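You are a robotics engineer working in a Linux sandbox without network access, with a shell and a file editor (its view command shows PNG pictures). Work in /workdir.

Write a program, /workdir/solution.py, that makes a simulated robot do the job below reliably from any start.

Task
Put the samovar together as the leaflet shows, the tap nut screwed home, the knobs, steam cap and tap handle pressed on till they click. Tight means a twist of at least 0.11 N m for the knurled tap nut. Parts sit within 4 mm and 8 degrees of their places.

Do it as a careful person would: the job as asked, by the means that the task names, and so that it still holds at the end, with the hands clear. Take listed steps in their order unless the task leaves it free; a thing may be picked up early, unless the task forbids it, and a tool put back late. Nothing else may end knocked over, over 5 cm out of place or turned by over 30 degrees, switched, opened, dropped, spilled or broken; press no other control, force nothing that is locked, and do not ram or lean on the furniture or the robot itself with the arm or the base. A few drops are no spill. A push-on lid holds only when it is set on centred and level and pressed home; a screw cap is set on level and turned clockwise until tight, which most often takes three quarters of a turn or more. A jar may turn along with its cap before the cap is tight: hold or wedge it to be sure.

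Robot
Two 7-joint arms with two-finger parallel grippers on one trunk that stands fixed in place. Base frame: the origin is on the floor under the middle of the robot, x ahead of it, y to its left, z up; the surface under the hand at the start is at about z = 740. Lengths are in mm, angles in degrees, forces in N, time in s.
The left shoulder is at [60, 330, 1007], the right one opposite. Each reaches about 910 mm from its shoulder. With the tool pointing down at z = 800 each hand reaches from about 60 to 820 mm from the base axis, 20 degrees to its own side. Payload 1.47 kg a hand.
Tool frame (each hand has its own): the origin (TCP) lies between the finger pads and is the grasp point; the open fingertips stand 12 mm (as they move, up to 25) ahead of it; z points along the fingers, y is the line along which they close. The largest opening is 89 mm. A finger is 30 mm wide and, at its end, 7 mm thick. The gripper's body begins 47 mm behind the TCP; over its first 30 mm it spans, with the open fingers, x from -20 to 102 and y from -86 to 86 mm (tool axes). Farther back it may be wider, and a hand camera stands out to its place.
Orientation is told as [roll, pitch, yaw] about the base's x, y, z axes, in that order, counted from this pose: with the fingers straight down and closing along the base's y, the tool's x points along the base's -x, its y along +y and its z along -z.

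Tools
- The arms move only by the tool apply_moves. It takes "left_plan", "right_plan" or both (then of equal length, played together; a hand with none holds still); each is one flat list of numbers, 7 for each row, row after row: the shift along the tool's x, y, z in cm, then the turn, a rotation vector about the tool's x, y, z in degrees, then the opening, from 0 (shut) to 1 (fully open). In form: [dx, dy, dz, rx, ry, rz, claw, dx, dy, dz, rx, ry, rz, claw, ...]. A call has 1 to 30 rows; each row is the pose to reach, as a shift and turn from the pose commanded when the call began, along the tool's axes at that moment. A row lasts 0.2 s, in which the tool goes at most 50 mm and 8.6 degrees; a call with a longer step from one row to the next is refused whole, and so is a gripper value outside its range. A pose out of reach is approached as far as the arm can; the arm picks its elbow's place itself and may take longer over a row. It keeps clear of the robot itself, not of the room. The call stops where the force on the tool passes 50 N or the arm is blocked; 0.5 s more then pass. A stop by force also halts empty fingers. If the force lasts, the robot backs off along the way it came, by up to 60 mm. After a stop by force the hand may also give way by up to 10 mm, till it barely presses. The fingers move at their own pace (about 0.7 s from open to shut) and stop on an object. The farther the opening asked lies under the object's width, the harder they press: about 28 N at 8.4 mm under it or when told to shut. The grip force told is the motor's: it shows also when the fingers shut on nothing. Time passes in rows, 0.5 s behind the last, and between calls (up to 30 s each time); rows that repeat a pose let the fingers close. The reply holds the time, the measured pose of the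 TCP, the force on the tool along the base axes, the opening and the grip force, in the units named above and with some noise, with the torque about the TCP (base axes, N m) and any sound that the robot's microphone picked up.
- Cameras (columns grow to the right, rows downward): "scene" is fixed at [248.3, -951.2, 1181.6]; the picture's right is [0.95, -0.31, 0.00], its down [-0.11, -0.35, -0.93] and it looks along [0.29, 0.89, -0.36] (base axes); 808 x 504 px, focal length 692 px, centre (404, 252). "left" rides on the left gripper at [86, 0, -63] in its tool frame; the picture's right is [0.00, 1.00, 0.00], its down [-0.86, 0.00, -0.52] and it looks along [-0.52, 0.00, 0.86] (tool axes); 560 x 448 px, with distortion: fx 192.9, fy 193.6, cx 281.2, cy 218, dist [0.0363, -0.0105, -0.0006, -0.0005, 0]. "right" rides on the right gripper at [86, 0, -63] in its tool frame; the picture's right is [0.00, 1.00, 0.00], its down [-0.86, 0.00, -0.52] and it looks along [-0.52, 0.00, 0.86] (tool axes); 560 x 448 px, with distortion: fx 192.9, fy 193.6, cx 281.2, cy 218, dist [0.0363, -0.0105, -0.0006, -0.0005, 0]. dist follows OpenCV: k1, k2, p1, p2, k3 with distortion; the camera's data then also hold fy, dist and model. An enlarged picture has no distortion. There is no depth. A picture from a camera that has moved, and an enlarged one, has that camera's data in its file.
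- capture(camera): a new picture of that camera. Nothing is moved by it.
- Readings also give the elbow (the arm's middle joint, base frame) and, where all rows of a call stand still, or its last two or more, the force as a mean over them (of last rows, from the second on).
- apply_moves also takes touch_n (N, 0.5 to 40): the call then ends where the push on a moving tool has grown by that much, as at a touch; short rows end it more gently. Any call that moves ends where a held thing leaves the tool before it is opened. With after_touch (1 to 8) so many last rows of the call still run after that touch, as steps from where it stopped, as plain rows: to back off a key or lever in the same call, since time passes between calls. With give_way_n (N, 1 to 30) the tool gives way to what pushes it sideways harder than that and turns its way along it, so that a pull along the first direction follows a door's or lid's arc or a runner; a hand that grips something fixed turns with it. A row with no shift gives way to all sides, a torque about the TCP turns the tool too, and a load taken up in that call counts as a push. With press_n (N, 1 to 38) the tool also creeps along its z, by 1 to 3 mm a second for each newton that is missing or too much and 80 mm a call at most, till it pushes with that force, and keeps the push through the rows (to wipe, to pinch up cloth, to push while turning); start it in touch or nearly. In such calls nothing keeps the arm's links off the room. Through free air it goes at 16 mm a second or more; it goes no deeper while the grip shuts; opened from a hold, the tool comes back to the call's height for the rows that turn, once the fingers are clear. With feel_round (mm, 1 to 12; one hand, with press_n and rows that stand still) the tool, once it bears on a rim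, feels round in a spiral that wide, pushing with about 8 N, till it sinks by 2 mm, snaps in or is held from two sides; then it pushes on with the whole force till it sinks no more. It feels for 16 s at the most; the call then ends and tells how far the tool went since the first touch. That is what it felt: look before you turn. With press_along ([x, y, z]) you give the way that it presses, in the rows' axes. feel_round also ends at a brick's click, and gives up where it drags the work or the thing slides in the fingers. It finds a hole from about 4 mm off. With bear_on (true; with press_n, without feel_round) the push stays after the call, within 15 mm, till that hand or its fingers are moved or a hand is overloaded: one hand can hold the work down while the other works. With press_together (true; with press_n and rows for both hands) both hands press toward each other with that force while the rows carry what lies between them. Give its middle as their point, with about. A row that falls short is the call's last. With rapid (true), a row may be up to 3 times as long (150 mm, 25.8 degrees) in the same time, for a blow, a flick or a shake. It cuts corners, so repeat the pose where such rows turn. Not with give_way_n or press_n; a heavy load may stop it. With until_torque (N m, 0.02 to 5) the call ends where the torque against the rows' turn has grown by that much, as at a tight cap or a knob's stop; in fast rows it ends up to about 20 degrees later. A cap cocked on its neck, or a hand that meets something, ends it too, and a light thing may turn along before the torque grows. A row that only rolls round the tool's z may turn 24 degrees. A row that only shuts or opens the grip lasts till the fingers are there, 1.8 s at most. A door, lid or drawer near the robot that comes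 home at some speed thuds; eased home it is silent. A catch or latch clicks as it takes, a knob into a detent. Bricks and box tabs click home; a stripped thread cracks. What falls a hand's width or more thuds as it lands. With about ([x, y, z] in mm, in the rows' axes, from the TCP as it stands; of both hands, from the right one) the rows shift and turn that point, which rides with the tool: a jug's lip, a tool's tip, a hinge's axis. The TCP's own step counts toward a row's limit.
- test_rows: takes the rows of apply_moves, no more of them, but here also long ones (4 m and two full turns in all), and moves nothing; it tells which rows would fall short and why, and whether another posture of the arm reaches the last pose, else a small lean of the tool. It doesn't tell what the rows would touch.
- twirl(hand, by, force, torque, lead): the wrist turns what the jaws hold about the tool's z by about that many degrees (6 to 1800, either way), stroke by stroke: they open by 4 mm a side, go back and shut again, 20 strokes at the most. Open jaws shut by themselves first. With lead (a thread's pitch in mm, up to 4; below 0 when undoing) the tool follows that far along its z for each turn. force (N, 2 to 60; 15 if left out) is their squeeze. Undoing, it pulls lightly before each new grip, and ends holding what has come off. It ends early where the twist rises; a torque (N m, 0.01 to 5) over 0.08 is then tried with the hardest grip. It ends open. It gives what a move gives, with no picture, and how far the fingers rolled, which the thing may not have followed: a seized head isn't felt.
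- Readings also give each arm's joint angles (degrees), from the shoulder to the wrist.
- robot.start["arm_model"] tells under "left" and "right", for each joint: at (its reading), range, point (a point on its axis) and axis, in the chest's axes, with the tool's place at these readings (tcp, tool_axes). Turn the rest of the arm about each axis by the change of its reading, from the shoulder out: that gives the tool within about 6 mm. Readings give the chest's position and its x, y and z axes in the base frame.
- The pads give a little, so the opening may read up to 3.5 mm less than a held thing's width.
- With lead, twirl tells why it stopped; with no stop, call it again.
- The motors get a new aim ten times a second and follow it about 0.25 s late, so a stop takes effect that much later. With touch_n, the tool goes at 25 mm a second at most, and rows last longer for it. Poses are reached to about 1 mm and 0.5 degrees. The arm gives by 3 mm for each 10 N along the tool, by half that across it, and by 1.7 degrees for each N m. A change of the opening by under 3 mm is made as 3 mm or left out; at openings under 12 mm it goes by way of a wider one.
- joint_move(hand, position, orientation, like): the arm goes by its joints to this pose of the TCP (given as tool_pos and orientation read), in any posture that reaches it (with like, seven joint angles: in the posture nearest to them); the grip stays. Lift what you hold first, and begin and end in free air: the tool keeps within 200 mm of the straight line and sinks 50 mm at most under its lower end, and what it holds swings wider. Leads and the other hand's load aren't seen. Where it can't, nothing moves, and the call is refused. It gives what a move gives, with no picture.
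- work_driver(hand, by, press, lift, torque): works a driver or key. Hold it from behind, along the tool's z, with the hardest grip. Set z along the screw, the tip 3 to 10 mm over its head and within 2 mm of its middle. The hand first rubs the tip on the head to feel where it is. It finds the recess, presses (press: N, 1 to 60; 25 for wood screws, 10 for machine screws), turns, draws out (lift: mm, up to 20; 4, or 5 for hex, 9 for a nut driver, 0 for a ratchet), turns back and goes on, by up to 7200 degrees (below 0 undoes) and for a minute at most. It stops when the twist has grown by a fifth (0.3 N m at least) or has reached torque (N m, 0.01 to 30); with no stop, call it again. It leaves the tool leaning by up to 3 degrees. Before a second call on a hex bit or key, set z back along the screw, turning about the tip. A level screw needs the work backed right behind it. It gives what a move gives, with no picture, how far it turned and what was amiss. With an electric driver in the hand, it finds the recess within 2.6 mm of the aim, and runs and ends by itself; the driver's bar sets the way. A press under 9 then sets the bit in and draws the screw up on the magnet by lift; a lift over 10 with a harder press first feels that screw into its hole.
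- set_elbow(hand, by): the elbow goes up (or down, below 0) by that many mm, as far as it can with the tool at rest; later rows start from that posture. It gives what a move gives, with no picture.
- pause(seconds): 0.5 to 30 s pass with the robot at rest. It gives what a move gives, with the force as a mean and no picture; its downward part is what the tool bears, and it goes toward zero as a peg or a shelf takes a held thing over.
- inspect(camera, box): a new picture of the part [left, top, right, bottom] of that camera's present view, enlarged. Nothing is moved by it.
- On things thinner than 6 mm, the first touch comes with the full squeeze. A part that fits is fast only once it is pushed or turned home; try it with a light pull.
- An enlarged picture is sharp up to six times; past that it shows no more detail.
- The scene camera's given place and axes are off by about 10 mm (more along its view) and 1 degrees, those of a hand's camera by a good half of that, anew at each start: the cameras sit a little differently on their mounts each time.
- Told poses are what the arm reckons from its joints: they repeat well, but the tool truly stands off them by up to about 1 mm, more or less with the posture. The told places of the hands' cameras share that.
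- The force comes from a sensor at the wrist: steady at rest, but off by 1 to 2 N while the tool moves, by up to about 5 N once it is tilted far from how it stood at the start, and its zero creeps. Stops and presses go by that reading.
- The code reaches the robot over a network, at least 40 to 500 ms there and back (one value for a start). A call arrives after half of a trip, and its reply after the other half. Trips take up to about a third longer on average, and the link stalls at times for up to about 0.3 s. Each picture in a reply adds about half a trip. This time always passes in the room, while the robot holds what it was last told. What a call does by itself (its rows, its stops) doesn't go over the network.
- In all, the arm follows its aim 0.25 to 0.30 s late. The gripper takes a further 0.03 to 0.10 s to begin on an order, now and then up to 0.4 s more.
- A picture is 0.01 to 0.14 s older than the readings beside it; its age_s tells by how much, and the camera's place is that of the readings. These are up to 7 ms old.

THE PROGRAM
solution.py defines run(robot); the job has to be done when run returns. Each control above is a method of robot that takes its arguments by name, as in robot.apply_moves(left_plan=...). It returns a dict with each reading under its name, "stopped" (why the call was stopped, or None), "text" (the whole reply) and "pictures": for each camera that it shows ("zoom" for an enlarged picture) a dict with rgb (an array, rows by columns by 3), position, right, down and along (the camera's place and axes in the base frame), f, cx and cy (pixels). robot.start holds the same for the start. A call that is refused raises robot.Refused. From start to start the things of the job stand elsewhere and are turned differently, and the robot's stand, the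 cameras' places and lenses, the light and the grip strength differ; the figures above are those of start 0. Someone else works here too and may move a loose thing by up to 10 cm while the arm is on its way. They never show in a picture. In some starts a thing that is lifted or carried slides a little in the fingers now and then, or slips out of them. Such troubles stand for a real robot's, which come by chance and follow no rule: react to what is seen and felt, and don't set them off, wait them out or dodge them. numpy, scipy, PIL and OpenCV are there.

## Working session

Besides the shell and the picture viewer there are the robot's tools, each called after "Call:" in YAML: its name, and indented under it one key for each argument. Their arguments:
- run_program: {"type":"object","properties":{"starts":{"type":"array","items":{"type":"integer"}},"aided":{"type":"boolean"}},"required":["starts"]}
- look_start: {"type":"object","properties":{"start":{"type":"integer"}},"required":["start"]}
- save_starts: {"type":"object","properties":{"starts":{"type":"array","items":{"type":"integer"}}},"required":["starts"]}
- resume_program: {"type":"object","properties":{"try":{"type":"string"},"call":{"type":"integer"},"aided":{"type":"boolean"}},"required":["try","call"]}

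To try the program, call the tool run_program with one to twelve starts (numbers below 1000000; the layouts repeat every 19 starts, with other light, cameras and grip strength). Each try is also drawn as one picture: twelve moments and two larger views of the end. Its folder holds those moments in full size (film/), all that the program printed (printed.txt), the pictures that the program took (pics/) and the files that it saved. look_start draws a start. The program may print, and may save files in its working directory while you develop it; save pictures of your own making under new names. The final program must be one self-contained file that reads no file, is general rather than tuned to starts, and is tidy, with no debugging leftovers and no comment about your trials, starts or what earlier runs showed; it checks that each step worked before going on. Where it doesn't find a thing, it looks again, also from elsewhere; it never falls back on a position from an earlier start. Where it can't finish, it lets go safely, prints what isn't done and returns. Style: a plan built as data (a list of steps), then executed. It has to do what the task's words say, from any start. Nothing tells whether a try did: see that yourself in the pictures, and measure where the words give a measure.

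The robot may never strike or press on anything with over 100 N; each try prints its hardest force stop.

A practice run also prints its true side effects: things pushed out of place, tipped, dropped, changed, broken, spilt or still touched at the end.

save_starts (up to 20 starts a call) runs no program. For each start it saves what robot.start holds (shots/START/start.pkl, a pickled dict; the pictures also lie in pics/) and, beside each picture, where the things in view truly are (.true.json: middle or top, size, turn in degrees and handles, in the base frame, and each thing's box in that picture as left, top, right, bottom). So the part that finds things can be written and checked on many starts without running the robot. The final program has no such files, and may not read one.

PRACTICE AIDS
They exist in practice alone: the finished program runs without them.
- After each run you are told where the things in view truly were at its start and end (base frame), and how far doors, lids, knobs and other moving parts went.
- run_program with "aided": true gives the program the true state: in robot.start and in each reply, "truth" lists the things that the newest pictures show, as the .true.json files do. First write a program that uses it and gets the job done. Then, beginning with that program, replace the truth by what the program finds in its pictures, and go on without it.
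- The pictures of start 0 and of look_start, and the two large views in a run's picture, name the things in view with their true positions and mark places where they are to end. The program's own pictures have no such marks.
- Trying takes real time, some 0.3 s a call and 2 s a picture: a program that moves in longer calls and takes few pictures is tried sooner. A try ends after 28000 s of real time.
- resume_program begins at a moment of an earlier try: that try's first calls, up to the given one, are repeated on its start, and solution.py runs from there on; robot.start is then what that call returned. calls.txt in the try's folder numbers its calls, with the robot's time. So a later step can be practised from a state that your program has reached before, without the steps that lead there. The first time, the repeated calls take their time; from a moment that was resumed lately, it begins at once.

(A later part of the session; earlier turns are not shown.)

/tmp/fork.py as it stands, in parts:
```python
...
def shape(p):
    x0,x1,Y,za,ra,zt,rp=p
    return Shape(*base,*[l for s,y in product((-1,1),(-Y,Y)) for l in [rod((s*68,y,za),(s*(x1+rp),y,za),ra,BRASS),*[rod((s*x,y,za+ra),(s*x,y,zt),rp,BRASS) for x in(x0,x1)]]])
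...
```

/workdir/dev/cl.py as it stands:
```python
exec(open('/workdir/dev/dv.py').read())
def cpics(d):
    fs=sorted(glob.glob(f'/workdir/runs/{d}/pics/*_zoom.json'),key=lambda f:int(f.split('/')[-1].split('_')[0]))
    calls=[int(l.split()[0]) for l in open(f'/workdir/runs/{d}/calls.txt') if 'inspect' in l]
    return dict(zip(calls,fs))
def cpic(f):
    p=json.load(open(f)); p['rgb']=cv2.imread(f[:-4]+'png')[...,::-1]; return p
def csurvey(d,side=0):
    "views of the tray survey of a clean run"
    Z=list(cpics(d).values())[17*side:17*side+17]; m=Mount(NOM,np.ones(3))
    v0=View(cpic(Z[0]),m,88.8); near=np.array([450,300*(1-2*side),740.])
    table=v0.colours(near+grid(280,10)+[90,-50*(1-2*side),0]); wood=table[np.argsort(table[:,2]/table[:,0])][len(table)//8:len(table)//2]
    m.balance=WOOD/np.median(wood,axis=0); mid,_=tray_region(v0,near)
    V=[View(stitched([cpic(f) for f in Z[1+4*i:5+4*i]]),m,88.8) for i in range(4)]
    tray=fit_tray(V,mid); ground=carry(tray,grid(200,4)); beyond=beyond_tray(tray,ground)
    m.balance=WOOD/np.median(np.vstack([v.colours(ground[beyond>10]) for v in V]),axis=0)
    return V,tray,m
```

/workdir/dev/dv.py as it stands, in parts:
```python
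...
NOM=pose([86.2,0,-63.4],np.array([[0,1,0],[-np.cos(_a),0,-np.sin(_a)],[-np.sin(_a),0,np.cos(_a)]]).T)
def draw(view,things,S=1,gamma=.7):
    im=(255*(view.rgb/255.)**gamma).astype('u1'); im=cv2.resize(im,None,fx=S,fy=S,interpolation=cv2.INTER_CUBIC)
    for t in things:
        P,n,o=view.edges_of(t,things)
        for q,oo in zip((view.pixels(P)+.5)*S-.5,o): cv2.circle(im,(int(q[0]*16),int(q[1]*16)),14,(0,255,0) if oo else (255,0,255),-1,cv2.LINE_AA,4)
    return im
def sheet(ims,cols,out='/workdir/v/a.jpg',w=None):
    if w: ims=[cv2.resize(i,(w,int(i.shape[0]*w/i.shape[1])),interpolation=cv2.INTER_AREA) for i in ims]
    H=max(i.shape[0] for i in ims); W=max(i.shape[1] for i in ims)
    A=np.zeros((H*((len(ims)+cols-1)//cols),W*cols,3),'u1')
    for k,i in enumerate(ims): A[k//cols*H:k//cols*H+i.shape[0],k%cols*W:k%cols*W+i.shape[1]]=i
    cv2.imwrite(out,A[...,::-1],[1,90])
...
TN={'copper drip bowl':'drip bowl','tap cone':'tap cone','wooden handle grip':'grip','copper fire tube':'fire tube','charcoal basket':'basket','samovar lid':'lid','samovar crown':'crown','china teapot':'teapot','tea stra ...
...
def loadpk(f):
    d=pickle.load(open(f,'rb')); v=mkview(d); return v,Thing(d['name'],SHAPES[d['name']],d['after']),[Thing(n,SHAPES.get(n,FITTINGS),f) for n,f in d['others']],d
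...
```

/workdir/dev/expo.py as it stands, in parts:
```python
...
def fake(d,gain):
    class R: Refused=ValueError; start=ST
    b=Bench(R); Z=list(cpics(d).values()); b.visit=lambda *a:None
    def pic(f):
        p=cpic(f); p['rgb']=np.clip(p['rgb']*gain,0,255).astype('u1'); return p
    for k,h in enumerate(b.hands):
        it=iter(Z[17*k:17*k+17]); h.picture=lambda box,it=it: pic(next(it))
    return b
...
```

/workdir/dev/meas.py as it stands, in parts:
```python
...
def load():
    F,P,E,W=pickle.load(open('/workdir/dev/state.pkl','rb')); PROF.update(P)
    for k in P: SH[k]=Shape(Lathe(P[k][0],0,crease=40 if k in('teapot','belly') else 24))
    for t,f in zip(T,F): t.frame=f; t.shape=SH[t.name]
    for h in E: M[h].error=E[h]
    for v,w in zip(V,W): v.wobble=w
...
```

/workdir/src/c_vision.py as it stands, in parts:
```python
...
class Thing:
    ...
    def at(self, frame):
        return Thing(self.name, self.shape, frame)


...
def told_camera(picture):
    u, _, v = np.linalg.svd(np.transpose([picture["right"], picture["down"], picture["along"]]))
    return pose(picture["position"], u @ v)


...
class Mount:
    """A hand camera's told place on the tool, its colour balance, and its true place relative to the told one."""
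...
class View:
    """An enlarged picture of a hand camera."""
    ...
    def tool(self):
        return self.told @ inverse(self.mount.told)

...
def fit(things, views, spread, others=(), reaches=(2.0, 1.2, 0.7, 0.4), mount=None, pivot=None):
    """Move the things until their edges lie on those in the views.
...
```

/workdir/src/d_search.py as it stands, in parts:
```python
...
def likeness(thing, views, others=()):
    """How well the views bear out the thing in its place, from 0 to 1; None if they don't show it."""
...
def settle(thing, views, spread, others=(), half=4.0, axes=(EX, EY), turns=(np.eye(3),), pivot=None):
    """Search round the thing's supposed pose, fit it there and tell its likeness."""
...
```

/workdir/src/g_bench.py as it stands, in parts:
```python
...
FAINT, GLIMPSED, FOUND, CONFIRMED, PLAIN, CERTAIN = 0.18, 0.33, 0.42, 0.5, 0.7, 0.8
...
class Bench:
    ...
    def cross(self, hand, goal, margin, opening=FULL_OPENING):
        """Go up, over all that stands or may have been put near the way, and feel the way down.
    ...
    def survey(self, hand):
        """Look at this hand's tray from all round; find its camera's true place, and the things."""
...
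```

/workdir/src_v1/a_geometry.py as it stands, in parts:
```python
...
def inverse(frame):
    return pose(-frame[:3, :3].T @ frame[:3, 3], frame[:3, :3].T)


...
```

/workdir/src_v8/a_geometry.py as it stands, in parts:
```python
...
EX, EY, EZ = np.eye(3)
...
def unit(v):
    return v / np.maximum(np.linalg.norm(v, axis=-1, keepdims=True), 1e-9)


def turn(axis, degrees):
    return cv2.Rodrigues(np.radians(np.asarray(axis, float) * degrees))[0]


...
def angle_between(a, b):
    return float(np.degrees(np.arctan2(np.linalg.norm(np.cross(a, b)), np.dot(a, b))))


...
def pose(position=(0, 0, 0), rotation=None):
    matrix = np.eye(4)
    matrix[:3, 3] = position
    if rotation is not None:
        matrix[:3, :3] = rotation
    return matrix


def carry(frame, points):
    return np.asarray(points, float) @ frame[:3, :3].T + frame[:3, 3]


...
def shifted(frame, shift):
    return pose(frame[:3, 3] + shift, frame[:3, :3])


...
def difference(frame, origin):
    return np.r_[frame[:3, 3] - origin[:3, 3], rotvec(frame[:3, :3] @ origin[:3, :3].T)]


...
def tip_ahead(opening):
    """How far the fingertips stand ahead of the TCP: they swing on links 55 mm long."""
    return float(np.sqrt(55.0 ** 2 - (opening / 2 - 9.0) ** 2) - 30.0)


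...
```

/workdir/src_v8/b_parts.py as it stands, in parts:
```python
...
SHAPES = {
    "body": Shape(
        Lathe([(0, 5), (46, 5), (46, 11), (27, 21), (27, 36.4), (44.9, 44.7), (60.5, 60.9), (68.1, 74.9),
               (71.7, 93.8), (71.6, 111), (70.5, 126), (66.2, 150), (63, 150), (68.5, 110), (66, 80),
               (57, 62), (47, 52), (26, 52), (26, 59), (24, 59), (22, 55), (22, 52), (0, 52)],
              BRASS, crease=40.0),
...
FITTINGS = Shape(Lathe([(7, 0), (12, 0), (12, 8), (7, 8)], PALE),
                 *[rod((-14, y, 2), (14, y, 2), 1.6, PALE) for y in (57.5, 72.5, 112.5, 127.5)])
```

```bash
cd /workdir; export OMP_NUM_THREADS=1; cat > t.py <<'EOF'
exec(open('/workdir/dev/cl.py').read())
d='032_start232'; Z=cpics(d); T={int(l.split()[0]):float(l.split()[1]) for l in open(f'runs/{d}/calls.txt')}
last=0; sel=[]
for c,f in Z.items():
    if 55<c<260:
        p=json.load(open(f)); tool=told_camera(p)@inverse(NOM)
        if p['f']>420 or p['f']<330: print(c,T[c],'f %.0f'%p['f'],tool[:3,3],'tilt %.0f'%angle_between(tool[:3,2],-EZ)); sel.append(c)
EOF
python3 t.py
```

```text
60 147.9 f 747 [ 436.17 -340.58  801.01] tilt 0
63 151.6 f 783 [ 436.54 -340.7   783.79] tilt 0
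69 165.8 f 743 [283.76 -94.25 793.44] tilt 0
86 189.0 f 847 [291.36 -52.48 851.65] tilt 10
88 193.1 f 1153 [304.45 -98.84 894.89] tilt 10
91 198.0 f 1160 [ 349.6  -116.56  931.36] tilt 10
95 210.3 f 1107 [ 429.67 -484.14  828.93] tilt 0
98 213.8 f 1003 [ 429.63 -484.6   794.34] tilt 0
104 224.2 f 816 [332.24 -96.71 890.28] tilt 0
106 226.6 f 775 [328.79 -95.91 897.13] tilt 11
109 230.3 f 798 [328.95 -95.17 892.67] tilt 11
120 252.8 f 982 [325.19 -95.43 890.02] tilt 23
134 267.7 f 1157 [317.69 -51.4  921.59] tilt 10
136 271.7 f 1151 [ 296.46 -125.81  911.85] tilt 10
139 277.0 f 1151 [ 373.67 -119.95  927.32] tilt 10
157 312.5 f 1161 [369.47 -77.51 932.  ] tilt 10
160 317.8 f 1152 [ 338.55 -149.38  885.84] tilt 10
164 324.4 f 1152 [ 416.19 -153.41  919.57] tilt 10
177 344.7 f 1161 [369.05 -77.59 931.94] tilt 10
180 350.1 f 1151 [ 339.41 -149.42  862.  ] tilt 10
184 356.5 f 1152 [ 416.02 -154.18  920.25] tilt 10
```

```bash
cd /workdir; export OMP_NUM_THREADS=1; sed -n 100,123p runs/032_start232/calls.txt | tr '\n' ';'; cat > t.py <<'EOF'
exec(open('/workdir/dev/cl.py').read())
d='032_start232'; Z=cpics(d)
ims=[]
for c in (91,95,98,104,106,109,120,134,136,157,160,164):
    im=cpic(Z[c])['rgb'].copy(); cv2.putText(im,str(c),(10,30),0,1,(0,255,0),2); ims.append(im)
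sheet(ims,4,w=420)
EOF
python3 t.py
```

```text
100 215.9 s apply_moves;101 220.2 s apply_moves;102 220.3 s inspect;103 224.1 s apply_moves;104 224.2 s inspect;105 226.5 s apply_moves;106 226.6 s inspect;107 228.7 s apply_moves;108 230.2 s apply_moves;109 230.3 s inspect;110 236.4 s apply_moves;111 239.1 s apply_moves;112 241.1 s apply_moves;113 242.8 s apply_moves;114 244.7 s apply_moves;115 246.6 s apply_moves;116 249.0 s apply_moves;117 250.2 s apply_moves;118 251.2 s apply_moves;119 252.5 s apply_moves;120 252.8 s inspect;121 254.1 s apply_moves;122 256.3 s apply_moves;123 256.4 s inspect;
```

View /workdir/v/a.jpg

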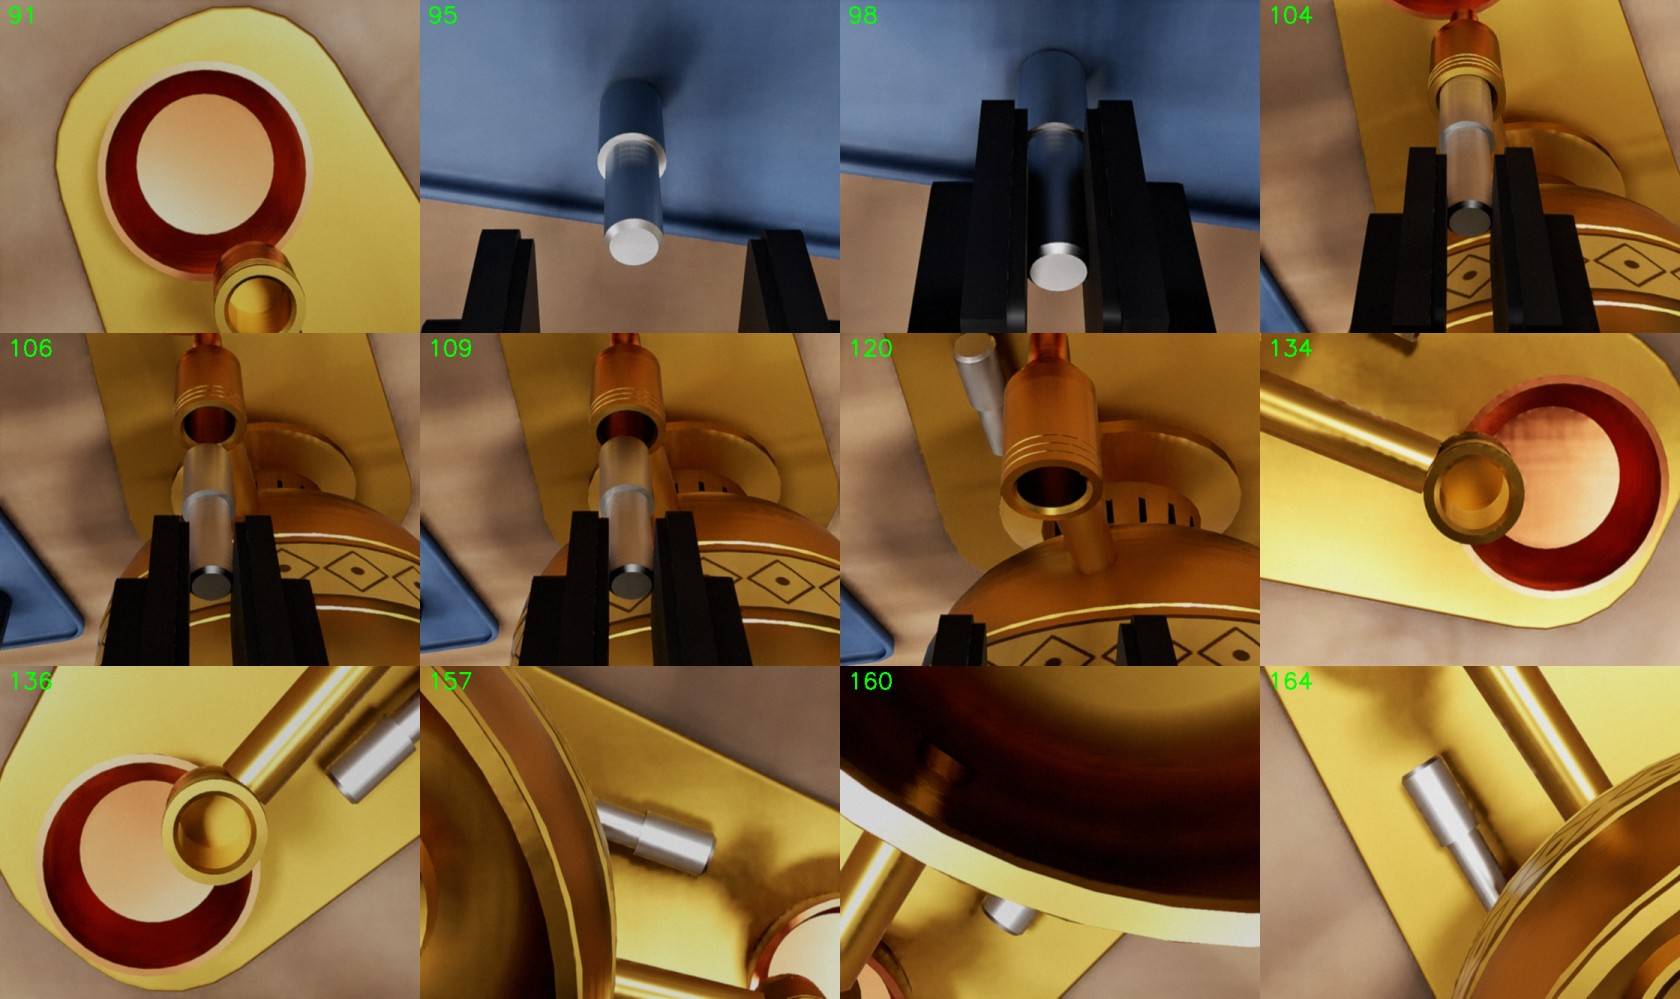

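```bash
cd /workdir; export OMP_NUM_THREADS=1; cat > t.py <<'EOF'
__name__='x'
exec(open('/workdir/dev/expo.py').read())
d='032_start232'; b=fake(d,1); h=b.hands[1]; b.survey(h); Z=cpics(d)
pickle.dump(vars(h.mount),open('/tmp/m232.pkl','wb'))
cone=[t for t in b.things if t.name=='tap cone'][0]
V={c:View(cpic(Z[c]),h.mount,w) for c,w in ((95,30),(98,9.5),(104,9.5),(106,9.5),(109,9.5))}
sp=[3,3,.05,.1,.1,3]
print(settle(cone,[V[95]],sp,half=6),cone.frame[:3,3]); print(settle(cone,[V[98]],sp,half=3),cone.frame[:3,3])
hold=inverse(V[98].tool)@cone.frame; ims=[draw(V[98],[cone],2)]
for c in (104,106,109):
    view=V[c]; across=view.tool[:3,1]; down=unit(across*across[2]-EZ)
    pads = pose(carry(view.tool, (tip_ahead(9.5) - 8) * EZ), np.c_[np.cross(across, down), across, down])
    still,slid=cone.at(view.tool@hold),cone.at(view.tool@hold)
    fit([still], [view], [0.2] * 6, (), reaches=(0.7, 0.4))
    s=settle(slid, [view], [0.5, 0.1, 4.0, 0.2, 4.0, 0.5], (), half=9.0, axes=(down,),turns=[turn(across, angle) for angle in (0, -4, 4, -8, 8, -12, 12)], pivot=pads)
    print(c,'still %.2f slid %.2f'%(likeness(still,[view]),s),difference(slid.frame,still.frame))
    ims+=[draw(view,[still],2),draw(view,[slid],2)]
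sheet([i[:,i.shape[1]//4:-i.shape[1]//4] for i in ims],7,w=260)
EOF
python3 t.py; grep -h "slid" runs/02[056]_*/log.txt runs/01[78]_*/log.txt | cut -c1-110 | awk '{$1="";$2="";$3="";print}' | sort | head -90
```

```text
0.8643284874945537 [ 429.25 -485.4   744.  ]
0.8287725511115382 [ 429.73 -485.03  744.01]
104 still 0.20 slid 0.40 [-6.37  1.82 -4.8   3.09 11.16  0.05]
106 still 0.09 slid 0.33 [-6.63  1.99 -6.4   3.26 11.54  0.03]
109 still 0.08 slid 0.32 [-7.09  1.87 -7.03  3.32 12.1   0.02]
   ! slid basket [ 1.12 -0.1 -2.3 0.13 2.8 -0.01]
   ! slid basket [ 1.22 0.2 -1.05 -0.21 1.84 0. ]
   ! slid basket [ 4.27 -0.01 -7.93 0.02 6.52 0. ]
   ! slid basket [-0.08 0.15 5.27 -0.14 0.16 0. ]
   ! slid basket [-0.78 -0.01 0.64 -0.01 -0.99 -0. ]
   ! slid basket [-2.45 0.25 -0.77 -0.24 -3.73 -0. ]
   ! slid crown [-0.46 0.01 -0.87 -0. 0.05 -0. ]
   ! slid crown [-0.95 -0.02 1.59 0.09 0.32 -0. ]
   ! slid drip bowl [ 0.16 0.05 -6.49 -0.21 0.14 0. ]
   ! slid drip bowl [ 0.23 0.06 -6.69 -0.19 0.17 -0. ]
   ! slid drip bowl [-0.16 -0.06 -4.4 0.15 -0.02 -0. ]
   ! slid drip bowl [-0.43 0.07 -6.47 -0.15 -0.16 0. ]
   ! slid drip bowl [-0.74 0.06 1.42 -0.06 0.45 -0. ]
   ! slid drip bowl [-0.84 -0.04 1.44 0.03 0.47 -0. ]
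   ! slid drip bowl [-0.91 0.01 -5.24 0.01 -4.82 0. ]
   ! slid drip bowl [-0.99 -0.01 0.66 -0.02 0.35 0. ]
   ! slid fire tube [ 0.08 -0.36 6.95 0.28 -0.2 0. ]
   ! slid fire tube [-0.04 0.08 1.35 -0.07 0.17 -0. ]
   ! slid fire tube [-0.32 0.01 1.66 -0.02 0.06 -0. ]
   ! slid fire tube [-0.34 0.09 1.27 -0.09 0.5 -0. ]
   ! slid fire tube [-0.92 0.01 1.16 -0.1 0.51 -0. ]
   ! slid fire tube [12.84 0.41 -8.04 -0.4 14.59 -0.01]
   ! slid grip [ 0.01 0.02 -0.73 -0.04 3.31 -0.05]
   ! slid grip [ 0.02 -0.04 -0.3 0.01 3.19 -0.12]
   ! slid grip [ 0.12 -0.01 -0.86 0.03 3.17 -0.07]
   ! slid grip [ 0.15 0. 1.3 -0. 0.95 -0.13]
   ! slid grip [ 0.29 -0.09 2.59 -0.19 -0. -0.5 ]
   ! slid grip [ 0.37 -0.07 1.38 -0. 0.37 -0.36]
   ! slid grip [ 0.49 -0.03 -0.16 0.02 4.87 -0.05]
   ! slid grip [ 0.94 -0.17 -0.77 -0.23 0.01 -0.46]
   ! slid grip [ 0.96 0.04 -0.63 -0.51 0.03 -0.08]
   ! slid grip [-0.02 0.03 -0.69 -0.3 -0.01 0.15]
   ! slid grip [-0.09 0. -1.31 -0. -3.43 -0.09]
   ! slid grip [-0.16 -0. 0.59 0.03 -3.52 -0.13]
   ! slid grip [-0.19 -0.05 2.23 -0.1 -0.6 0.27]
   ! slid grip [-0.26 -0. -2.87 0.05 -0. -0. ]
   ! slid grip [-0.54 0.04 -0.88 0.01 0.01 0.29]
   ! slid knob [ -0.85 0. -0.6 -0.01 -10.57 0.03]
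   ! slid knob [ -1.05 0.01 1.24 -0. -12.78 0.03]
   ! slid knob [ 0.37 -0.01 -2.1 -0.01 0.97 0. ]
   ! slid knob [ 0.37 0.03 -1.28 0.02 0.56 -0. ]
   ! slid knob [ 0.43 -0. -2.22 -0.01 0.57 -0. ]
   ! slid knob [ 0.43 -0.03 4.75 0. 2.79 0.01]
   ! slid knob [ 0.44 0.03 -3.09 0.03 0.25 -0. ]
   ! slid knob [ 0.54 -0.02 -0.07 0.03 8.43 0.02]
   ! slid knob [ 1.32 0.02 -1.33 0. 6.82 -0.02]
   ! slid knob [-0.81 -0.01 1.06 0.01 1.04 0. ]
   ! slid knob [-1. 0.03 -0.04 -0.02 -9.15 0.02]
   ! slid lid [ 0.92 -0.06 -0.94 0.02 0.02 0.11]
   ! slid lid [-0.02 -0.02 4.74 0.08 0.14 0.21]
   ! slid steam cap [ 0.38 0.01 -1.09 0.01 0.14 0. ]
   ! slid strainer [-0.96 -0.15 1.06 0.05 0.08 0.02]
   ! slid strainer [-4.29 0.09 2.6 -0.05 -4.76 -0.04]
   ! slid strainer [-4.95 0.03 1.1 0. -8.02 -0.06]
   ! slid tap cone [ -3.39 -0.11 0.85 0.18 -10.79 -0.04]
   ! slid tap cone [ -5.28 -0. -1.35 -0. -10.57 -0.04]
   ! slid tap cone [ 1.44 -0.03 7.93 0.07 7.76 0.01]
   ! slid tap cone [ 2.04 0.13 8.37 -0.18 11.59 0.04]
   ! slid tap cone [ 2.48 0.09 4.83 -0.11 12.99 0.05]
   ! slid tap cone [ 5.15 -0.07 6.98 0.12 12.6 -0. ]
   ! slid tap cone [-0.33 -0.02 1.84 0.02 -1.89 -0.01]
   ! slid tap cone [-1.12 0.21 6.47 -0.27 -8.23 0.04]
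   ! slid tap cone [-1.77 -0.07 -1.5 0.09 -4.64 -0.03]
   ! slid tap handle [ 0.35 -0.02 0.08 0.03 6.5 0.05]
   ! slid tap handle [ 0.45 -0. -3.09 0.01 3.65 0.01]
   ! slid tap handle [-0.02 0.04 -4.9 -0.05 -0.9 0.05]
   ! slid tap handle [-0.71 0.04 0.08 -0.01 -7.1 0.23]
   ! slid tap handle [-0.8 0.01 0.57 -0.06 2.33 0.07]
   ! slid tap handle [-4.88 0. 2.33 -0.01 2.87 -0.01]
   ! slid tap handle [-5.03 -0.03 1.84 0.16 12.18 -0.06]
   ! slid tap nut [ 0.05 0.04 3.17 -0.02 -2.63 0.01]
   ! slid tap nut [ 0.16 0.02 1.76 -0.01 -0.84 -0. ]
   ! slid tap nut [ 0.21 -0. 1.64 -0. 0.16 0. ]
   ! slid tap nut [ 0.67 -0.02 -0.86 0.01 -0.5 -0. ]
   ! slid tap nut [-0.01 0. 1.94 0.03 -0.35 0. ]
   ! slid tap nut [-0.16 0.01 1.98 -0.02 -0.2 -0. ]
   ! slid tap nut [-0.26 0. 2.79 -0. 0.15 0. ]
   ! slid tap nut [-0.3 0.03 1.6 -0.03 -2.01 -0. ]
   ! slid teapot [ 0.04 -0.03 7.17 0.02 -0.16 0.33]
   ! slid teapot [ 0.18 -0.02 2.17 0.03 -0.12 -0.11]
   ! slid teapot [ 0.19 -0. 2.4 0. 0.18 0.03]
   ! slid teapot lid [ 0.14 -0.07 3.72 0.08 0.82 -0. ]
   ! slid teapot lid [ 0.9 0.02 0.28 -0.01 2.11 0.01]
   ! slid teapot lid [-1.11 -0.01 2.19 0.01 -0.48 -0. ]
   ! slid teapot lid [-1.74 0.12 3.15 -0.11 -0.6 -0.06]
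   ! slid teapot lid [0.34 0. 1.03 0. 1.13 0. ]
   see follow_slide basket 0.14 moved [-12.7 1.78 11.05 1.57 11.38 -0.04] at [ 522.11
   see follow_slide basket 0.25 moved [-5.92 0.91 -7.11 0.67 4.51 0.03] at [397.73 74.03
   see follow_slide basket 0.29 moved [ 8.28 3.55 -5.31 3.1 -7.23 0. ] at [530.87 -13.06
   see follow_slide basket 0.31 moved [ 8.34 3.61 5.99 3.19 -7.43 0.05] at [533.02 -12.58
```

View /workdir/v/a.jpg

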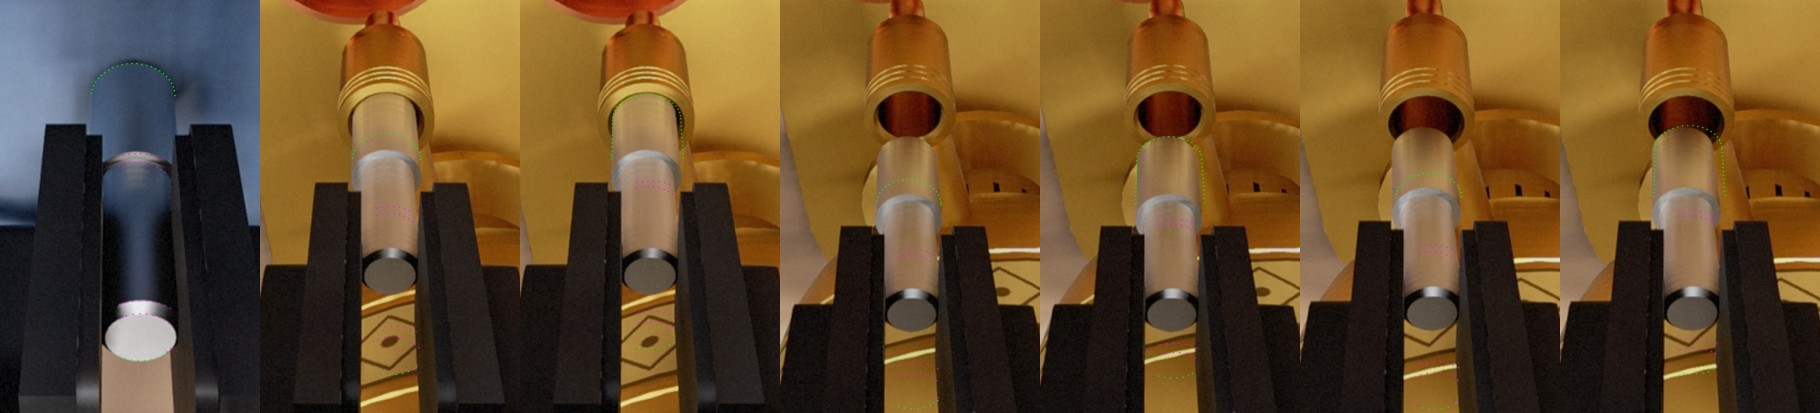

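```bash
cd /workdir; export OMP_NUM_THREADS=1; for r in 016 017 018 019 020 023 024 025 026; do echo $r $(ls runs/${r}_*/*follow_slide*.pk 2>/dev/null | wc -l); done; cat dev/slidetest.py | head -30; cat > t.py <<'EOF'
exec(open('/workdir/dev/cl.py').read())
d='032_start232'; Z=cpics(d); m=Mount(**pickle.load(open('/tmp/m232.pkl','rb')))
cone=Thing('tap cone',SHAPES['tap cone'],pose([429.73,-485.03,744.01]))
V={c:View(cpic(Z[c]),m,w) for c,w in ((95,30),(98,9.5),(104,9.5),(106,9.5),(109,9.5))}
hold=inverse(V[98].tool)@cone.frame; ims=[]
for c in (104,106,109):
    view=V[c]; across=view.tool[:3,1]; down=view.tool[:3,2]
    pads = pose(carry(view.tool, (tip_ahead(9.5) - 8) * EZ), np.c_[np.cross(across, down), across, down])
    print([ (k,round(likeness(cone.at(shifted(view.tool@hold,k*down)),[view]),2)) for k in range(0,24,1)])
    for half in (9,20):
        slid=cone.at(view.tool@hold)
        s=settle(slid, [view], [0.5, 0.1, 4.0, 0.2, 1, 0.5], (), half=half, axes=(down,), pivot=pads)
        print(c,half,'slid %.2f'%s,difference(inverse(view.tool)@slid.frame,hold))
    ims+=[draw(view,[slid],2)]
sheet([i[:,i.shape[1]//4:-i.shape[1]//4] for i in ims],3,w=400)
EOF
python3 t.py
```

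```text
016 220
017 320
018 338
019 139
020 233
023 235
024 62
025 287
026 207
exec(open('/workdir/dev/dv.py').read())
SHAPES['fittings']=FITTINGS
from types import SimpleNamespace as NS
for d in sys.argv[1:]:
    F=sorted(glob.glob(f'/workdir/runs/{d}/o*.pk'),key=lambda f:int(f.split('/')[-1].split('_')[1])); prev=''; print(d,end='')
    for f in F:
        if 'in_fingers' in f:
            v,t,o,D=loadpk(f)
            if '_pick_' in prev: hold=inverse(v.tool)@D['before']; print(' |',t.name,end=' ')
            else:
                h=NS(held=t,hold=hold,width=v.opening,tool=v.tool); Assembly.follow_slide(NS(bench=NS(known=lambda *a:o)),h,v); c=pose(t.shape.centre)
                print('.' if h.hold is hold else (f.split('/')[-1][:4],difference(h.hold@c,hold@c)[[0,2,4]].round(1).tolist()),end='')
        prev=f
    print()
[(0, np.float64(0.2)), (1, np.float64(0.21)), (2, np.float64(0.23)), (3, np.float64(0.25)), (4, np.float64(0.24)), (5, np.float64(0.26)), (6, np.float64(0.23)), (7, np.float64(0.25)), (8, np.float64(0.28)), (9, np.float64(0.25)), (10, np.float64(0.31)), (11, np.float64(0.3)), (12, np.float64(0.4)), (13, np.float64(0.49)), (14, np.float64(0.53)), (15, np.float64(0.58)), (16, np.float64(0.38)), (17, np.float64(0.35)), (18, np.float64(0.37)), (19, np.float64(0.38)), (20, np.float64(0.38)), (21, np.float64(0.35)), (22, np.float64(0.36)), (23, np.float64(0.36))]
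104 9 slid 0.32 [-0.95 -0.04 -4.09  0.03 -1.31  0.01]
104 20 slid 0.62 [-0.11 -0.21 14.93  0.17 -0.22  0.02]
[(0, np.float64(0.1)), (1, np.float64(0.13)), (2, np.float64(0.15)), (3, np.float64(0.18)), (4, np.float64(0.21)), (5, np.float64(0.22)), (6, np.float64(0.26)), (7, np.float64(0.24)), (8, np.float64(0.26)), (9, np.float64(0.28)), (10, np.float64(0.33)), (11, np.float64(0.34)), (12, np.float64(0.31)), (13, np.float64(0.41)), (14, np.float64(0.41)), (15, np.float64(0.58)), (16, np.float64(0.52)), (17, np.float64(0.4)), (18, np.float64(0.37)), (19, np.float64(0.35)), (20, np.float64(0.33)), (21, np.float64(0.31)), (22, np.float64(0.33)), (23, np.float64(0.32))]
106 9 slid 0.37 [ 0.17 -0.03 -5.04  0.03  0.28  0.  ]
106 20 slid 0.62 [ 0.6  -0.11 14.96  0.08  0.63  0.  ]
[(0, np.float64(0.08)), (1, np.float64(0.1)), (2, np.float64(0.11)), (3, np.float64(0.1)), (4, np.float64(0.08)), (5, np.float64(0.07)), (6, np.float64(0.12)), (7, np.float64(0.13)), (8, np.float64(0.1)), (9, np.float64(0.11)), (10, np.float64(0.16)), (11, np.float64(0.15)), (12, np.float64(0.16)), (13, np.float64(0.19)), (14, np.float64(0.21)), (15, np.float64(0.32)), (16, np.float64(0.26)), (17, np.float64(0.22)), (18, np.float64(0.18)), (19, np.float64(0.15)), (20, np.float64(0.12)), (21, np.float64(0.11)), (22, np.float64(0.14)), (23, np.float64(0.14))]
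109 9 slid 0.34 [ 0.13 -0.05 -4.78  0.05  0.22  0.  ]
109 20 slid 0.41 [ 1.02 -0.23 14.74  0.19  1.14 -0.01]
```

```bash
cd /workdir; export OMP_NUM_THREADS=1; cat > dev/slide2.py <<'EOF'
exec(open('/workdir/dev/dv.py').read())
SHAPES['fittings']=FITTINGS
out=[]
for f in sorted(sum([glob.glob(f'/workdir/runs/{r}_*/*follow_slide*.pk') for r in sys.argv[2:]],[])):
    view,t,others,D=loadpk(f); t.frame=D['before']
    tr=[q for q in D['truth'] or [] if TN.get(q['name'])==t.name]
    q=min(tr,key=lambda q:np.linalg.norm(t.centre-q['centre'])) if tr else None
    across=view.tool[:3,1]; down=unit(across*across[2]-EZ)
    pads = pose(carry(view.tool, (tip_ahead(view.opening) - 8) * EZ), np.c_[np.cross(across, down), across, down])
    H={}; still=t.at(t.frame); fit([still],[view],[.2]*6,others,reaches=(.7,.4)); H['still']=(likeness(still,[view],others) or 1.,t.frame)
    turns=[turn(across,a) for a in (0,-4,4,-8,8,-12,12)]
    s=t.at(t.frame); H['old']=(settle(s,[view],[.5,.1,4,.2,4,.5],others,half=9.,axes=(down,),turns=turns,pivot=pads),s.frame)
    s=t.at(shifted(t.frame,6*down)); H['slide']=(settle(s,[view],[.3,.1,4,.2,.5,.5],others,half=14.,axes=(down,),pivot=pads),s.frame)
    s=t.at(shifted(t.frame,6*down)); H['wide']=(settle(s,[view],[.5,.1,4,.2,4,.5],others,half=14.,axes=(down,),turns=turns,pivot=pads),s.frame)
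    out.append((f,t.name,q,H,view.tool))
pickle.dump(out,open(sys.argv[1],'wb'))
EOF
(timeout 550 python3 dev/slide2.py /tmp/s1.pkl 017 020 026 019 &) ; time timeout 550 python3 dev/slide2.py /tmp/s2.pkl 018 023 025 024; sleep 15; ls -la /tmp/s[12].pkl
```

```text
-rw-r--r-- 1 agent agent 1008127 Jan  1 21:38 /tmp/s1.pkl
-rw-r--r-- 1 agent agent  995655 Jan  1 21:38 /tmp/s2.pkl
real	5m55.626s
user	5m46.512s
sys	0m4.846s
```

```bash
cd /workdir; export OMP_NUM_THREADS=1; cat > t.py <<'EOF'
exec(open('/workdir/dev/dv.py').read())
E=pickle.load(open('/tmp/s1.pkl','rb'))+pickle.load(open('/tmp/s2.pkl','rb'))
def err(n,q,f):
    t=Thing(n,SHAPES[n],f); return np.linalg.norm(t.centre-q['centre']),(abs(t.lean-q['tilt']) if n!='grip' else 0)
def moved(n,a,b): return np.linalg.norm(Thing(n,SHAPES[n],a).cloud-Thing(n,SHAPES[n],b).cloud,axis=1).mean()
def old(n,H):
    return 'old' if H['old'][0]>max(GLIMPSED,H['still'][0]+.09) and moved(n,H['old'][1],H['still'][1])>1 else 'still'
def new(m1,m2,k2='wide'):
    def f(n,H):
        best,k=H['still'][0],'still'
        for name,m in (('slide',m1),(k2,m2)):
            if H[name][0]>max(GLIMPSED,best+m): best,k=H[name][0],name
        return k if moved(n,H[k][1],H['still'][1])>1 else 'still'
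    return f
M={'none':lambda n,H:'still','old':old,'n9_9':new(.09,.09),'n9_14':new(.09,.14),'n9_9o':new(.09,.09,'old'),'n9_14o':new(.09,.14,'old'),'n6_14':new(.06,.14),'n12_20':new(.12,.2),'slideonly':new(.09,9)}
for k,m in M.items():
    e=np.array([err(n,q,H[m(n,H)][1]) for f,n,q,H,tool in E if q]); print(k,len(e),'pos>3:',(e[:,0]>3).sum(),'>5:',(e[:,0]>5).sum(),'lean>5:',(e[:,1]>5).sum(),'>8:',(e[:,1]>8).sum())
m=M['n9_14']
for f,n,q,H,tool in E:
    if q and (err(n,q,H[m(n,H)][1])[0]>3.5 or err(n,q,H[m(n,H)][1])[1]>5 or err(n,q,H[old(n,H)][1])[0]>3.5 or err(n,q,H[old(n,H)][1])[1]>5):
        print(f.split('/')[-2][:3]+f.split('/')[-2][9:],f.split('/')[-1].split('_')[0],n[:8],q['tilt'],m(n,H),*['%s %.2f %.0f/%.0f'%(k[:2],H[k][0],*err(n,q,H[k][1])) for k in H],sep='|')
EOF
python3 t.py
```

```text
none 1435 pos>3: 132 >5: 52 lean>5: 36 >8: 29
old 1435 pos>3: 124 >5: 52 lean>5: 35 >8: 29
n9_9 1435 pos>3: 119 >5: 46 lean>5: 30 >8: 25
n9_14 1435 pos>3: 122 >5: 45 lean>5: 30 >8: 25
n9_9o 1435 pos>3: 120 >5: 50 lean>5: 29 >8: 24
n9_14o 1435 pos>3: 122 >5: 49 lean>5: 29 >8: 25
n6_14 1435 pos>3: 123 >5: 45 lean>5: 30 >8: 25
n12_20 1435 pos>3: 121 >5: 46 lean>5: 32 >8: 27
slideonly 1435 pos>3: 122 >5: 47 lean>5: 36 >8: 29
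01750|o392|knob|3|still|st 0.60 4/3|ol 0.60 3/3|sl 0.60 4/3|wi 0.60 3/3
01750|o395|knob|3|still|st 0.59 4/3|ol 0.59 3/3|sl 0.59 4/3|wi 0.59 3/3
01757|o273|grip|40|still|st 0.52 4/0|ol 0.53 3/0|sl 0.52 4/0|wi 0.52 3/0
01757|o276|grip|40|still|st 0.42 4/0|ol 0.43 4/0|sl 0.40 5/0|wi 0.46 2/0
01757|o343|grip|1|still|st 0.66 4/0|ol 0.66 4/0|sl 0.66 4/0|wi 0.66 4/0
01759|o268|grip|2|still|st 0.51 4/0|ol 0.54 4/0|sl 0.52 4/0|wi 0.53 5/0
01759|o270|grip|1|still|st 0.50 4/0|ol 0.53 4/0|sl 0.53 4/0|wi 0.54 5/0
01759|o273|grip|2|still|st 0.52 4/0|ol 0.51 4/0|sl 0.52 4/0|wi 0.51 4/0
01765|o135|drip bow|4|still|st 0.62 4/4|ol 0.63 4/4|sl 0.63 4/4|wi 0.73 3/1
01765|o141|drip bow|15|still|st 0.03 23/15|ol 0.08 24/7|sl 0.05 23/15|wi 0.04 25/3
01774|o247|grip|2|still|st 0.71 4/0|ol 0.73 4/0|sl 0.71 4/0|wi 0.73 4/0
01774|o249|grip|2|still|st 0.71 4/0|ol 0.73 3/0|sl 0.71 4/0|wi 0.72 3/0
01972|o419|grip|21|slide|st 0.08 7/0|ol 0.37 5/0|sl 0.38 13/0|wi 0.48 12/0
01972|o421|grip|6|still|st 0.50 5/0|ol 0.54 6/0|sl 0.49 15/0|wi 0.51 14/0
01972|o569|basket|4|wide|st 0.28 2/3|ol 0.48 7/2|sl 0.37 6/3|wi 0.46 9/2
01976|o309|grip|1|still|st 0.70 4/0|ol 0.70 4/0|sl 0.70 4/0|wi 0.70 4/0
01976|o332|fire tub|28|still|st 0.14 29/28|ol 0.28 23/14|sl 0.15 28/28|wi 0.29 18/14
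01979|o520|basket|87|still|st 0.21 5/3|ol 0.33 10/9|sl 0.21 5/3|wi 0.29 11/9
01983|o746|fire tub|180|still|st 0.61 1/180|ol 0.59 1/180|sl 0.53 13/180|wi 0.53 13/180
01983|o768|fire tub|180|still|st 0.71 1/180|ol 0.74 1/180|sl 0.72 1/180|wi 0.72 1/180
01993|o325|grip|1|still|st 0.64 4/0|ol 0.67 4/0|sl 0.65 4/0|wi 0.67 4/0
020101|o091|tap cone|0|slide|st 0.24 16/0|ol 0.43 11/13|sl 0.63 1/0|wi 0.45 12/11
020101|o093|tap cone|7|slide|st 0.26 11/7|ol 0.37 7/6|sl 0.42 6/7|wi 0.41 10/8
020101|o095|tap cone|20|slide|st 0.18 6/20|ol 0.42 5/9|sl 0.33 12/20|wi 0.42 1/6
020109|o213|tap hand|8|slide|st 0.43 1/0|ol 0.61 7/4|sl 0.67 4/0|wi 0.69 4/1
020109|o696|strainer|0|still|st 0.22 15/0|ol 0.31 6/4|sl 0.29 5/0|wi 0.28 5/0
02095|o309|tap hand|7|still|st 0.49 1/1|ol 0.63 6/2|sl 0.56 5/1|wi 0.59 5/1
02095|o357|grip|25|still|st 0.39 4/0|ol 0.41 4/0|sl 0.38 4/0|wi 0.41 3/0
02095|o360|grip|25|still|st 0.39 4/0|ol 0.39 4/0|sl 0.39 4/0|wi 0.50 3/0
02095|o368|grip|25|still|st 0.41 4/0|ol 0.42 4/0|sl 0.42 4/0|wi 0.44 3/0
02095|o371|grip|26|still|st 0.38 4/0|ol 0.39 4/0|sl 0.39 4/0|wi 0.39 4/0
02095|o411|fire tub|18|wide|st 0.04 23/18|ol 0.42 22/4|sl 0.12 20/18|wi 0.73 1/1
02096|o133|tap cone|0|slide|st 0.23 8/0|ol 0.51 1/12|sl 0.63 1/0|wi 0.63 1/0
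02097|o088|tap cone|1|slide|st 0.11 7/1|ol 0.47 2/7|sl 0.61 1/0|wi 0.49 3/5
026158|o285|grip|2|still|st 0.48 6/0|ol 0.49 6/0|sl 0.50 6/0|wi 0.49 6/0
026158|o287|grip|2|still|st 0.47 6/0|ol 0.53 6/0|sl 0.44 7/0|wi 0.44 7/0
026158|o290|grip|2|still|st 0.48 6/0|ol 0.53 6/0|sl 0.52 6/0|wi 0.53 6/0
026158|o298|grip|2|still|st 0.49 6/0|ol 0.54 6/0|sl 0.47 7/0|wi 0.48 7/0
026158|o300|grip|2|still|st 0.48 5/0|ol 0.52 6/0|sl 0.45 6/0|wi 0.45 6/0
026158|o302|grip|2|still|st 0.48 6/0|ol 0.51 6/0|sl 0.43 7/0|wi 0.52 7/0
026158|o305|grip|2|still|st 0.53 6/0|ol 0.58 7/0|sl 0.53 6/0|wi 0.56 7/0
026158|o313|grip|1|still|st 0.47 6/0|ol 0.55 6/0|sl 0.44 7/0|wi 0.53 7/0
026158|o315|grip|2|still|st 0.43 6/0|ol 0.51 6/0|sl 0.41 7/0|wi 0.46 7/0
026158|o317|grip|5|still|st 0.50 6/0|ol 0.50 6/0|sl 0.50 6/0|wi 0.50 6/0
026158|o320|grip|5|still|st 0.52 6/0|ol 0.51 6/0|sl 0.52 6/0|wi 0.51 6/0
026158|o383|basket|4|still|st 0.22 2/4|ol 0.41 9/3|sl 0.28 2/4|wi 0.32 5/0
026158|o385|basket|10|still|st 0.32 10/10|ol 0.30 14/2|sl 0.32 10/10|wi 0.30 17/0
026158|o388|basket|11|still|st 0.30 10/10|ol 0.42 13/8|sl 0.37 8/10|wi 0.36 14/6
026158|o396|basket|17|still|st 0.20 13/16|ol 0.31 6/4|sl 0.19 15/16|wi 0.33 4/4
026158|o399|basket|19|still|st 0.17 14/19|ol 0.31 21/11|sl 0.21 12/18|wi 0.31 22/11
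026158|o410|basket|36|still|st 0.04 20/36|ol 0.14 20/25|sl 0.06 21/36|wi 0.14 19/25
026158|o447|basket|93|still|st 0.42 6/3|ol 0.41 5/15|sl 0.41 6/3|wi 0.28 11/9
01857|o424|grip|26|still|st 0.62 4/0|ol 0.58 4/0|sl 0.60 4/0|wi 0.74 2/0
01863|o236|grip|1|still|st 0.49 4/0|ol 0.58 4/0|sl 0.50 4/0|wi 0.52 5/0
01863|o239|grip|2|still|st 0.50 4/0|ol 0.51 4/0|sl 0.51 4/0|wi 0.56 4/0
01863|o247|grip|3|still|st 0.54 4/0|ol 0.57 4/0|sl 0.56 4/0|wi 0.57 4/0
01863|o250|grip|2|still|st 0.54 4/0|ol 0.53 4/0|sl 0.55 4/0|wi 0.53 5/0
01869|o078|drip bow|17|still|st 0.19 22/17|ol 0.32 17/12|sl 0.27 29/17|wi 0.28 29/16
01871|o571|knob|0|still|st 0.79 4/0|ol 0.89 2/1|sl 0.82 4/0|wi 0.90 2/1
01871|o596|knob|8|still|st 0.57 2/8|ol 0.86 2/1|sl 0.56 2/8|wi 0.46 1/3
01872|o566|knob|81|still|st 0.45 4/81|ol 0.48 3/70|sl 0.45 4/81|wi 0.52 6/69
01872|o568|knob|69|still|st 0.55 4/69|ol 0.56 5/55|sl 0.56 4/69|wi 0.57 4/69
01872|o571|knob|69|still|st 0.53 4/69|ol 0.54 4/59|sl 0.47 10/69|wi 0.51 6/56
01872|o579|knob|70|still|st 0.53 5/70|ol 0.59 5/57|sl 0.48 4/70|wi 0.50 5/61
01872|o582|knob|71|still|st 0.41 5/71|ol 0.52 5/61|sl 0.49 4/71|wi 0.49 4/71
01872|o590|knob|65|still|st 0.52 5/65|ol 0.52 4/64|sl 0.48 4/65|wi 0.50 4/56
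01872|o593|knob|66|still|st 0.50 5/66|ol 0.61 4/59|sl 0.52 4/66|wi 0.59 4/59
01872|o604|knob|76|wide|st 0.38 4/76|ol 0.54 3/65|sl 0.41 3/76|wi 0.55 4/66
01875|o388|grip|34|still|st 0.77 4/0|ol 0.83 3/0|sl 0.77 4/0|wi 0.83 3/0
01875|o399|grip|34|still|st 0.78 4/0|ol 0.80 3/0|sl 0.78 3/0|wi 0.78 4/0
01875|o494|grip|34|still|st 0.64 4/0|ol 0.72 4/0|sl 0.69 4/0|wi 0.73 5/0
01875|o536|grip|33|still|st 0.61 5/0|ol 0.69 5/0|sl 0.66 5/0|wi 0.68 5/0
01875|o539|grip|34|still|st 0.58 5/0|ol 0.58 5/0|sl 0.58 5/0|wi 0.58 5/0
01875|o547|grip|34|still|st 0.59 5/0|ol 0.61 5/0|sl 0.61 5/0|wi 0.61 5/0
01875|o550|grip|34|still|st 0.59 5/0|ol 0.61 5/0|sl 0.60 5/0|wi 0.62 5/0
01875|o558|grip|33|still|st 0.47 5/0|ol 0.64 5/0|sl 0.62 5/0|wi 0.64 5/0
01875|o561|grip|33|still|st 0.50 5/0|ol 0.63 5/0|sl 0.53 5/0|wi 0.63 5/0
01875|o572|grip|33|wide|st 0.38 5/0|ol 0.69 6/0|sl 0.48 6/0|wi 0.67 6/0
01875|o611|grip|34|still|st 0.62 6/0|ol 0.63 6/0|sl 0.63 6/0|wi 0.63 6/0
01875|o614|grip|34|still|st 0.54 6/0|ol 0.56 6/0|sl 0.57 6/0|wi 0.57 6/0
01875|o622|grip|34|still|st 0.63 6/0|ol 0.65 6/0|sl 0.63 6/0|wi 0.65 6/0
01875|o625|grip|34|still|st 0.48 6/0|ol 0.52 6/0|sl 0.54 6/0|wi 0.52 6/0
01875|o633|grip|34|still|st 0.52 6/0|ol 0.68 6/0|sl 0.51 6/0|wi 0.70 6/0
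01875|o636|grip|34|still|st 0.52 6/0|ol 0.51 6/0|sl 0.53 6/0|wi 0.54 6/0
01875|o648|grip|34|wide|st 0.47 6/0|ol 0.71 6/0|sl 0.53 6/0|wi 0.68 7/0
01875|o689|grip|34|still|st 0.48 7/0|ol 0.60 8/0|sl 0.48 8/0|wi 0.62 8/0
023114|o326|tap hand|7|slide|st 0.47 2/1|ol 0.62 7/2|sl 0.66 5/1|wi 0.68 5/0
023119|o1233|knob|1|still|st 0.56 4/1|ol 0.57 4/3|sl 0.57 4/1|wi 0.59 3/0
023119|o885|knob|0|still|st 0.57 4/0|ol 0.58 4/3|sl 0.57 4/0|wi 0.59 4/3
023119|o888|knob|1|still|st 0.61 4/1|ol 0.61 4/1|sl 0.60 4/1|wi 0.61 4/1
023119|o896|knob|3|still|st 0.62 4/3|ol 0.58 4/2|sl 0.58 4/3|wi 0.58 4/2
023119|o899|knob|4|still|st 0.61 4/4|ol 0.56 4/3|sl 0.56 4/4|wi 0.56 4/3
023119|o907|knob|6|still|st 0.61 4/6|ol 0.56 4/4|sl 0.58 4/6|wi 0.56 4/4
023119|o910|knob|6|still|st 0.61 4/6|ol 0.57 4/5|sl 0.58 4/6|wi 0.54 5/3
023119|o922|knob|6|still|st 0.62 3/6|ol 0.59 3/4|sl 0.63 3/6|wi 0.56 4/3
023123|o999|crown|13|wide|st 0.13 5/13|ol 0.36 5/2|sl 0.24 6/13|wi 0.41 3/1
023124|o767|strainer|1|slide|st 0.46 4/1|ol 0.60 4/10|sl 0.71 2/0|wi 0.74 5/11
023126|o261|tap nut|0|still|st 0.70 4/0|ol 0.70 4/2|sl 0.69 3/0|wi 0.70 4/2
023126|o272|tap nut|0|still|st 0.60 5/0|ol 0.63 5/3|sl 0.59 5/0|wi 0.63 5/3
023126|o280|tap nut|1|still|st 0.59 5/1|ol 0.62 5/0|sl 0.60 4/1|wi 0.62 5/1
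023126|o283|tap nut|0|still|st 0.48 7/0|ol 0.54 7/2|sl 0.51 7/0|wi 0.57 6/2
023126|o311|tap nut|49|wide|st 0.11 20/49|ol 0.36 17/40|sl 0.24 19/49|wi 0.34 17/40
023129|o370|tap hand|103|still|st 0.59 4/4|ol 0.71 4/2|sl 0.60 4/4|wi 0.72 5/3
023129|o602|tap hand|8|wide|st 0.51 2/3|ol 0.73 5/2|sl 0.53 2/3|wi 0.75 5/1
023131|o1166|strainer|1|slide|st 0.48 3/1|ol 0.81 5/9|sl 0.90 1/0|wi 0.81 5/9
024133|o074|tap cone|0|slide|st 0.13 10/0|ol 0.48 4/11|sl 0.70 0/0|wi 0.50 4/12
024136|o172|tap nut|180|still|st 0.78 1/180|ol 0.90 9/174|sl 0.74 11/180|wi 0.88 12/174
024136|o197|tap nut|180|still|st 0.69 1/180|ol 0.54 2/173|sl 0.70 1/180|wi 0.59 8/165
024136|o200|tap nut|180|still|st 0.73 0/180|ol 0.73 0/180|sl 0.73 0/180|wi 0.73 0/180
024136|o208|tap nut|180|still|st 0.70 1/180|ol 0.55 3/173|sl 0.70 1/180|wi 0.57 3/172
024142|o205|fire tub|27|still|st 0.01 29/27|ol 0.07 44/14|sl 0.09 28/27|wi 0.14 20/19
```

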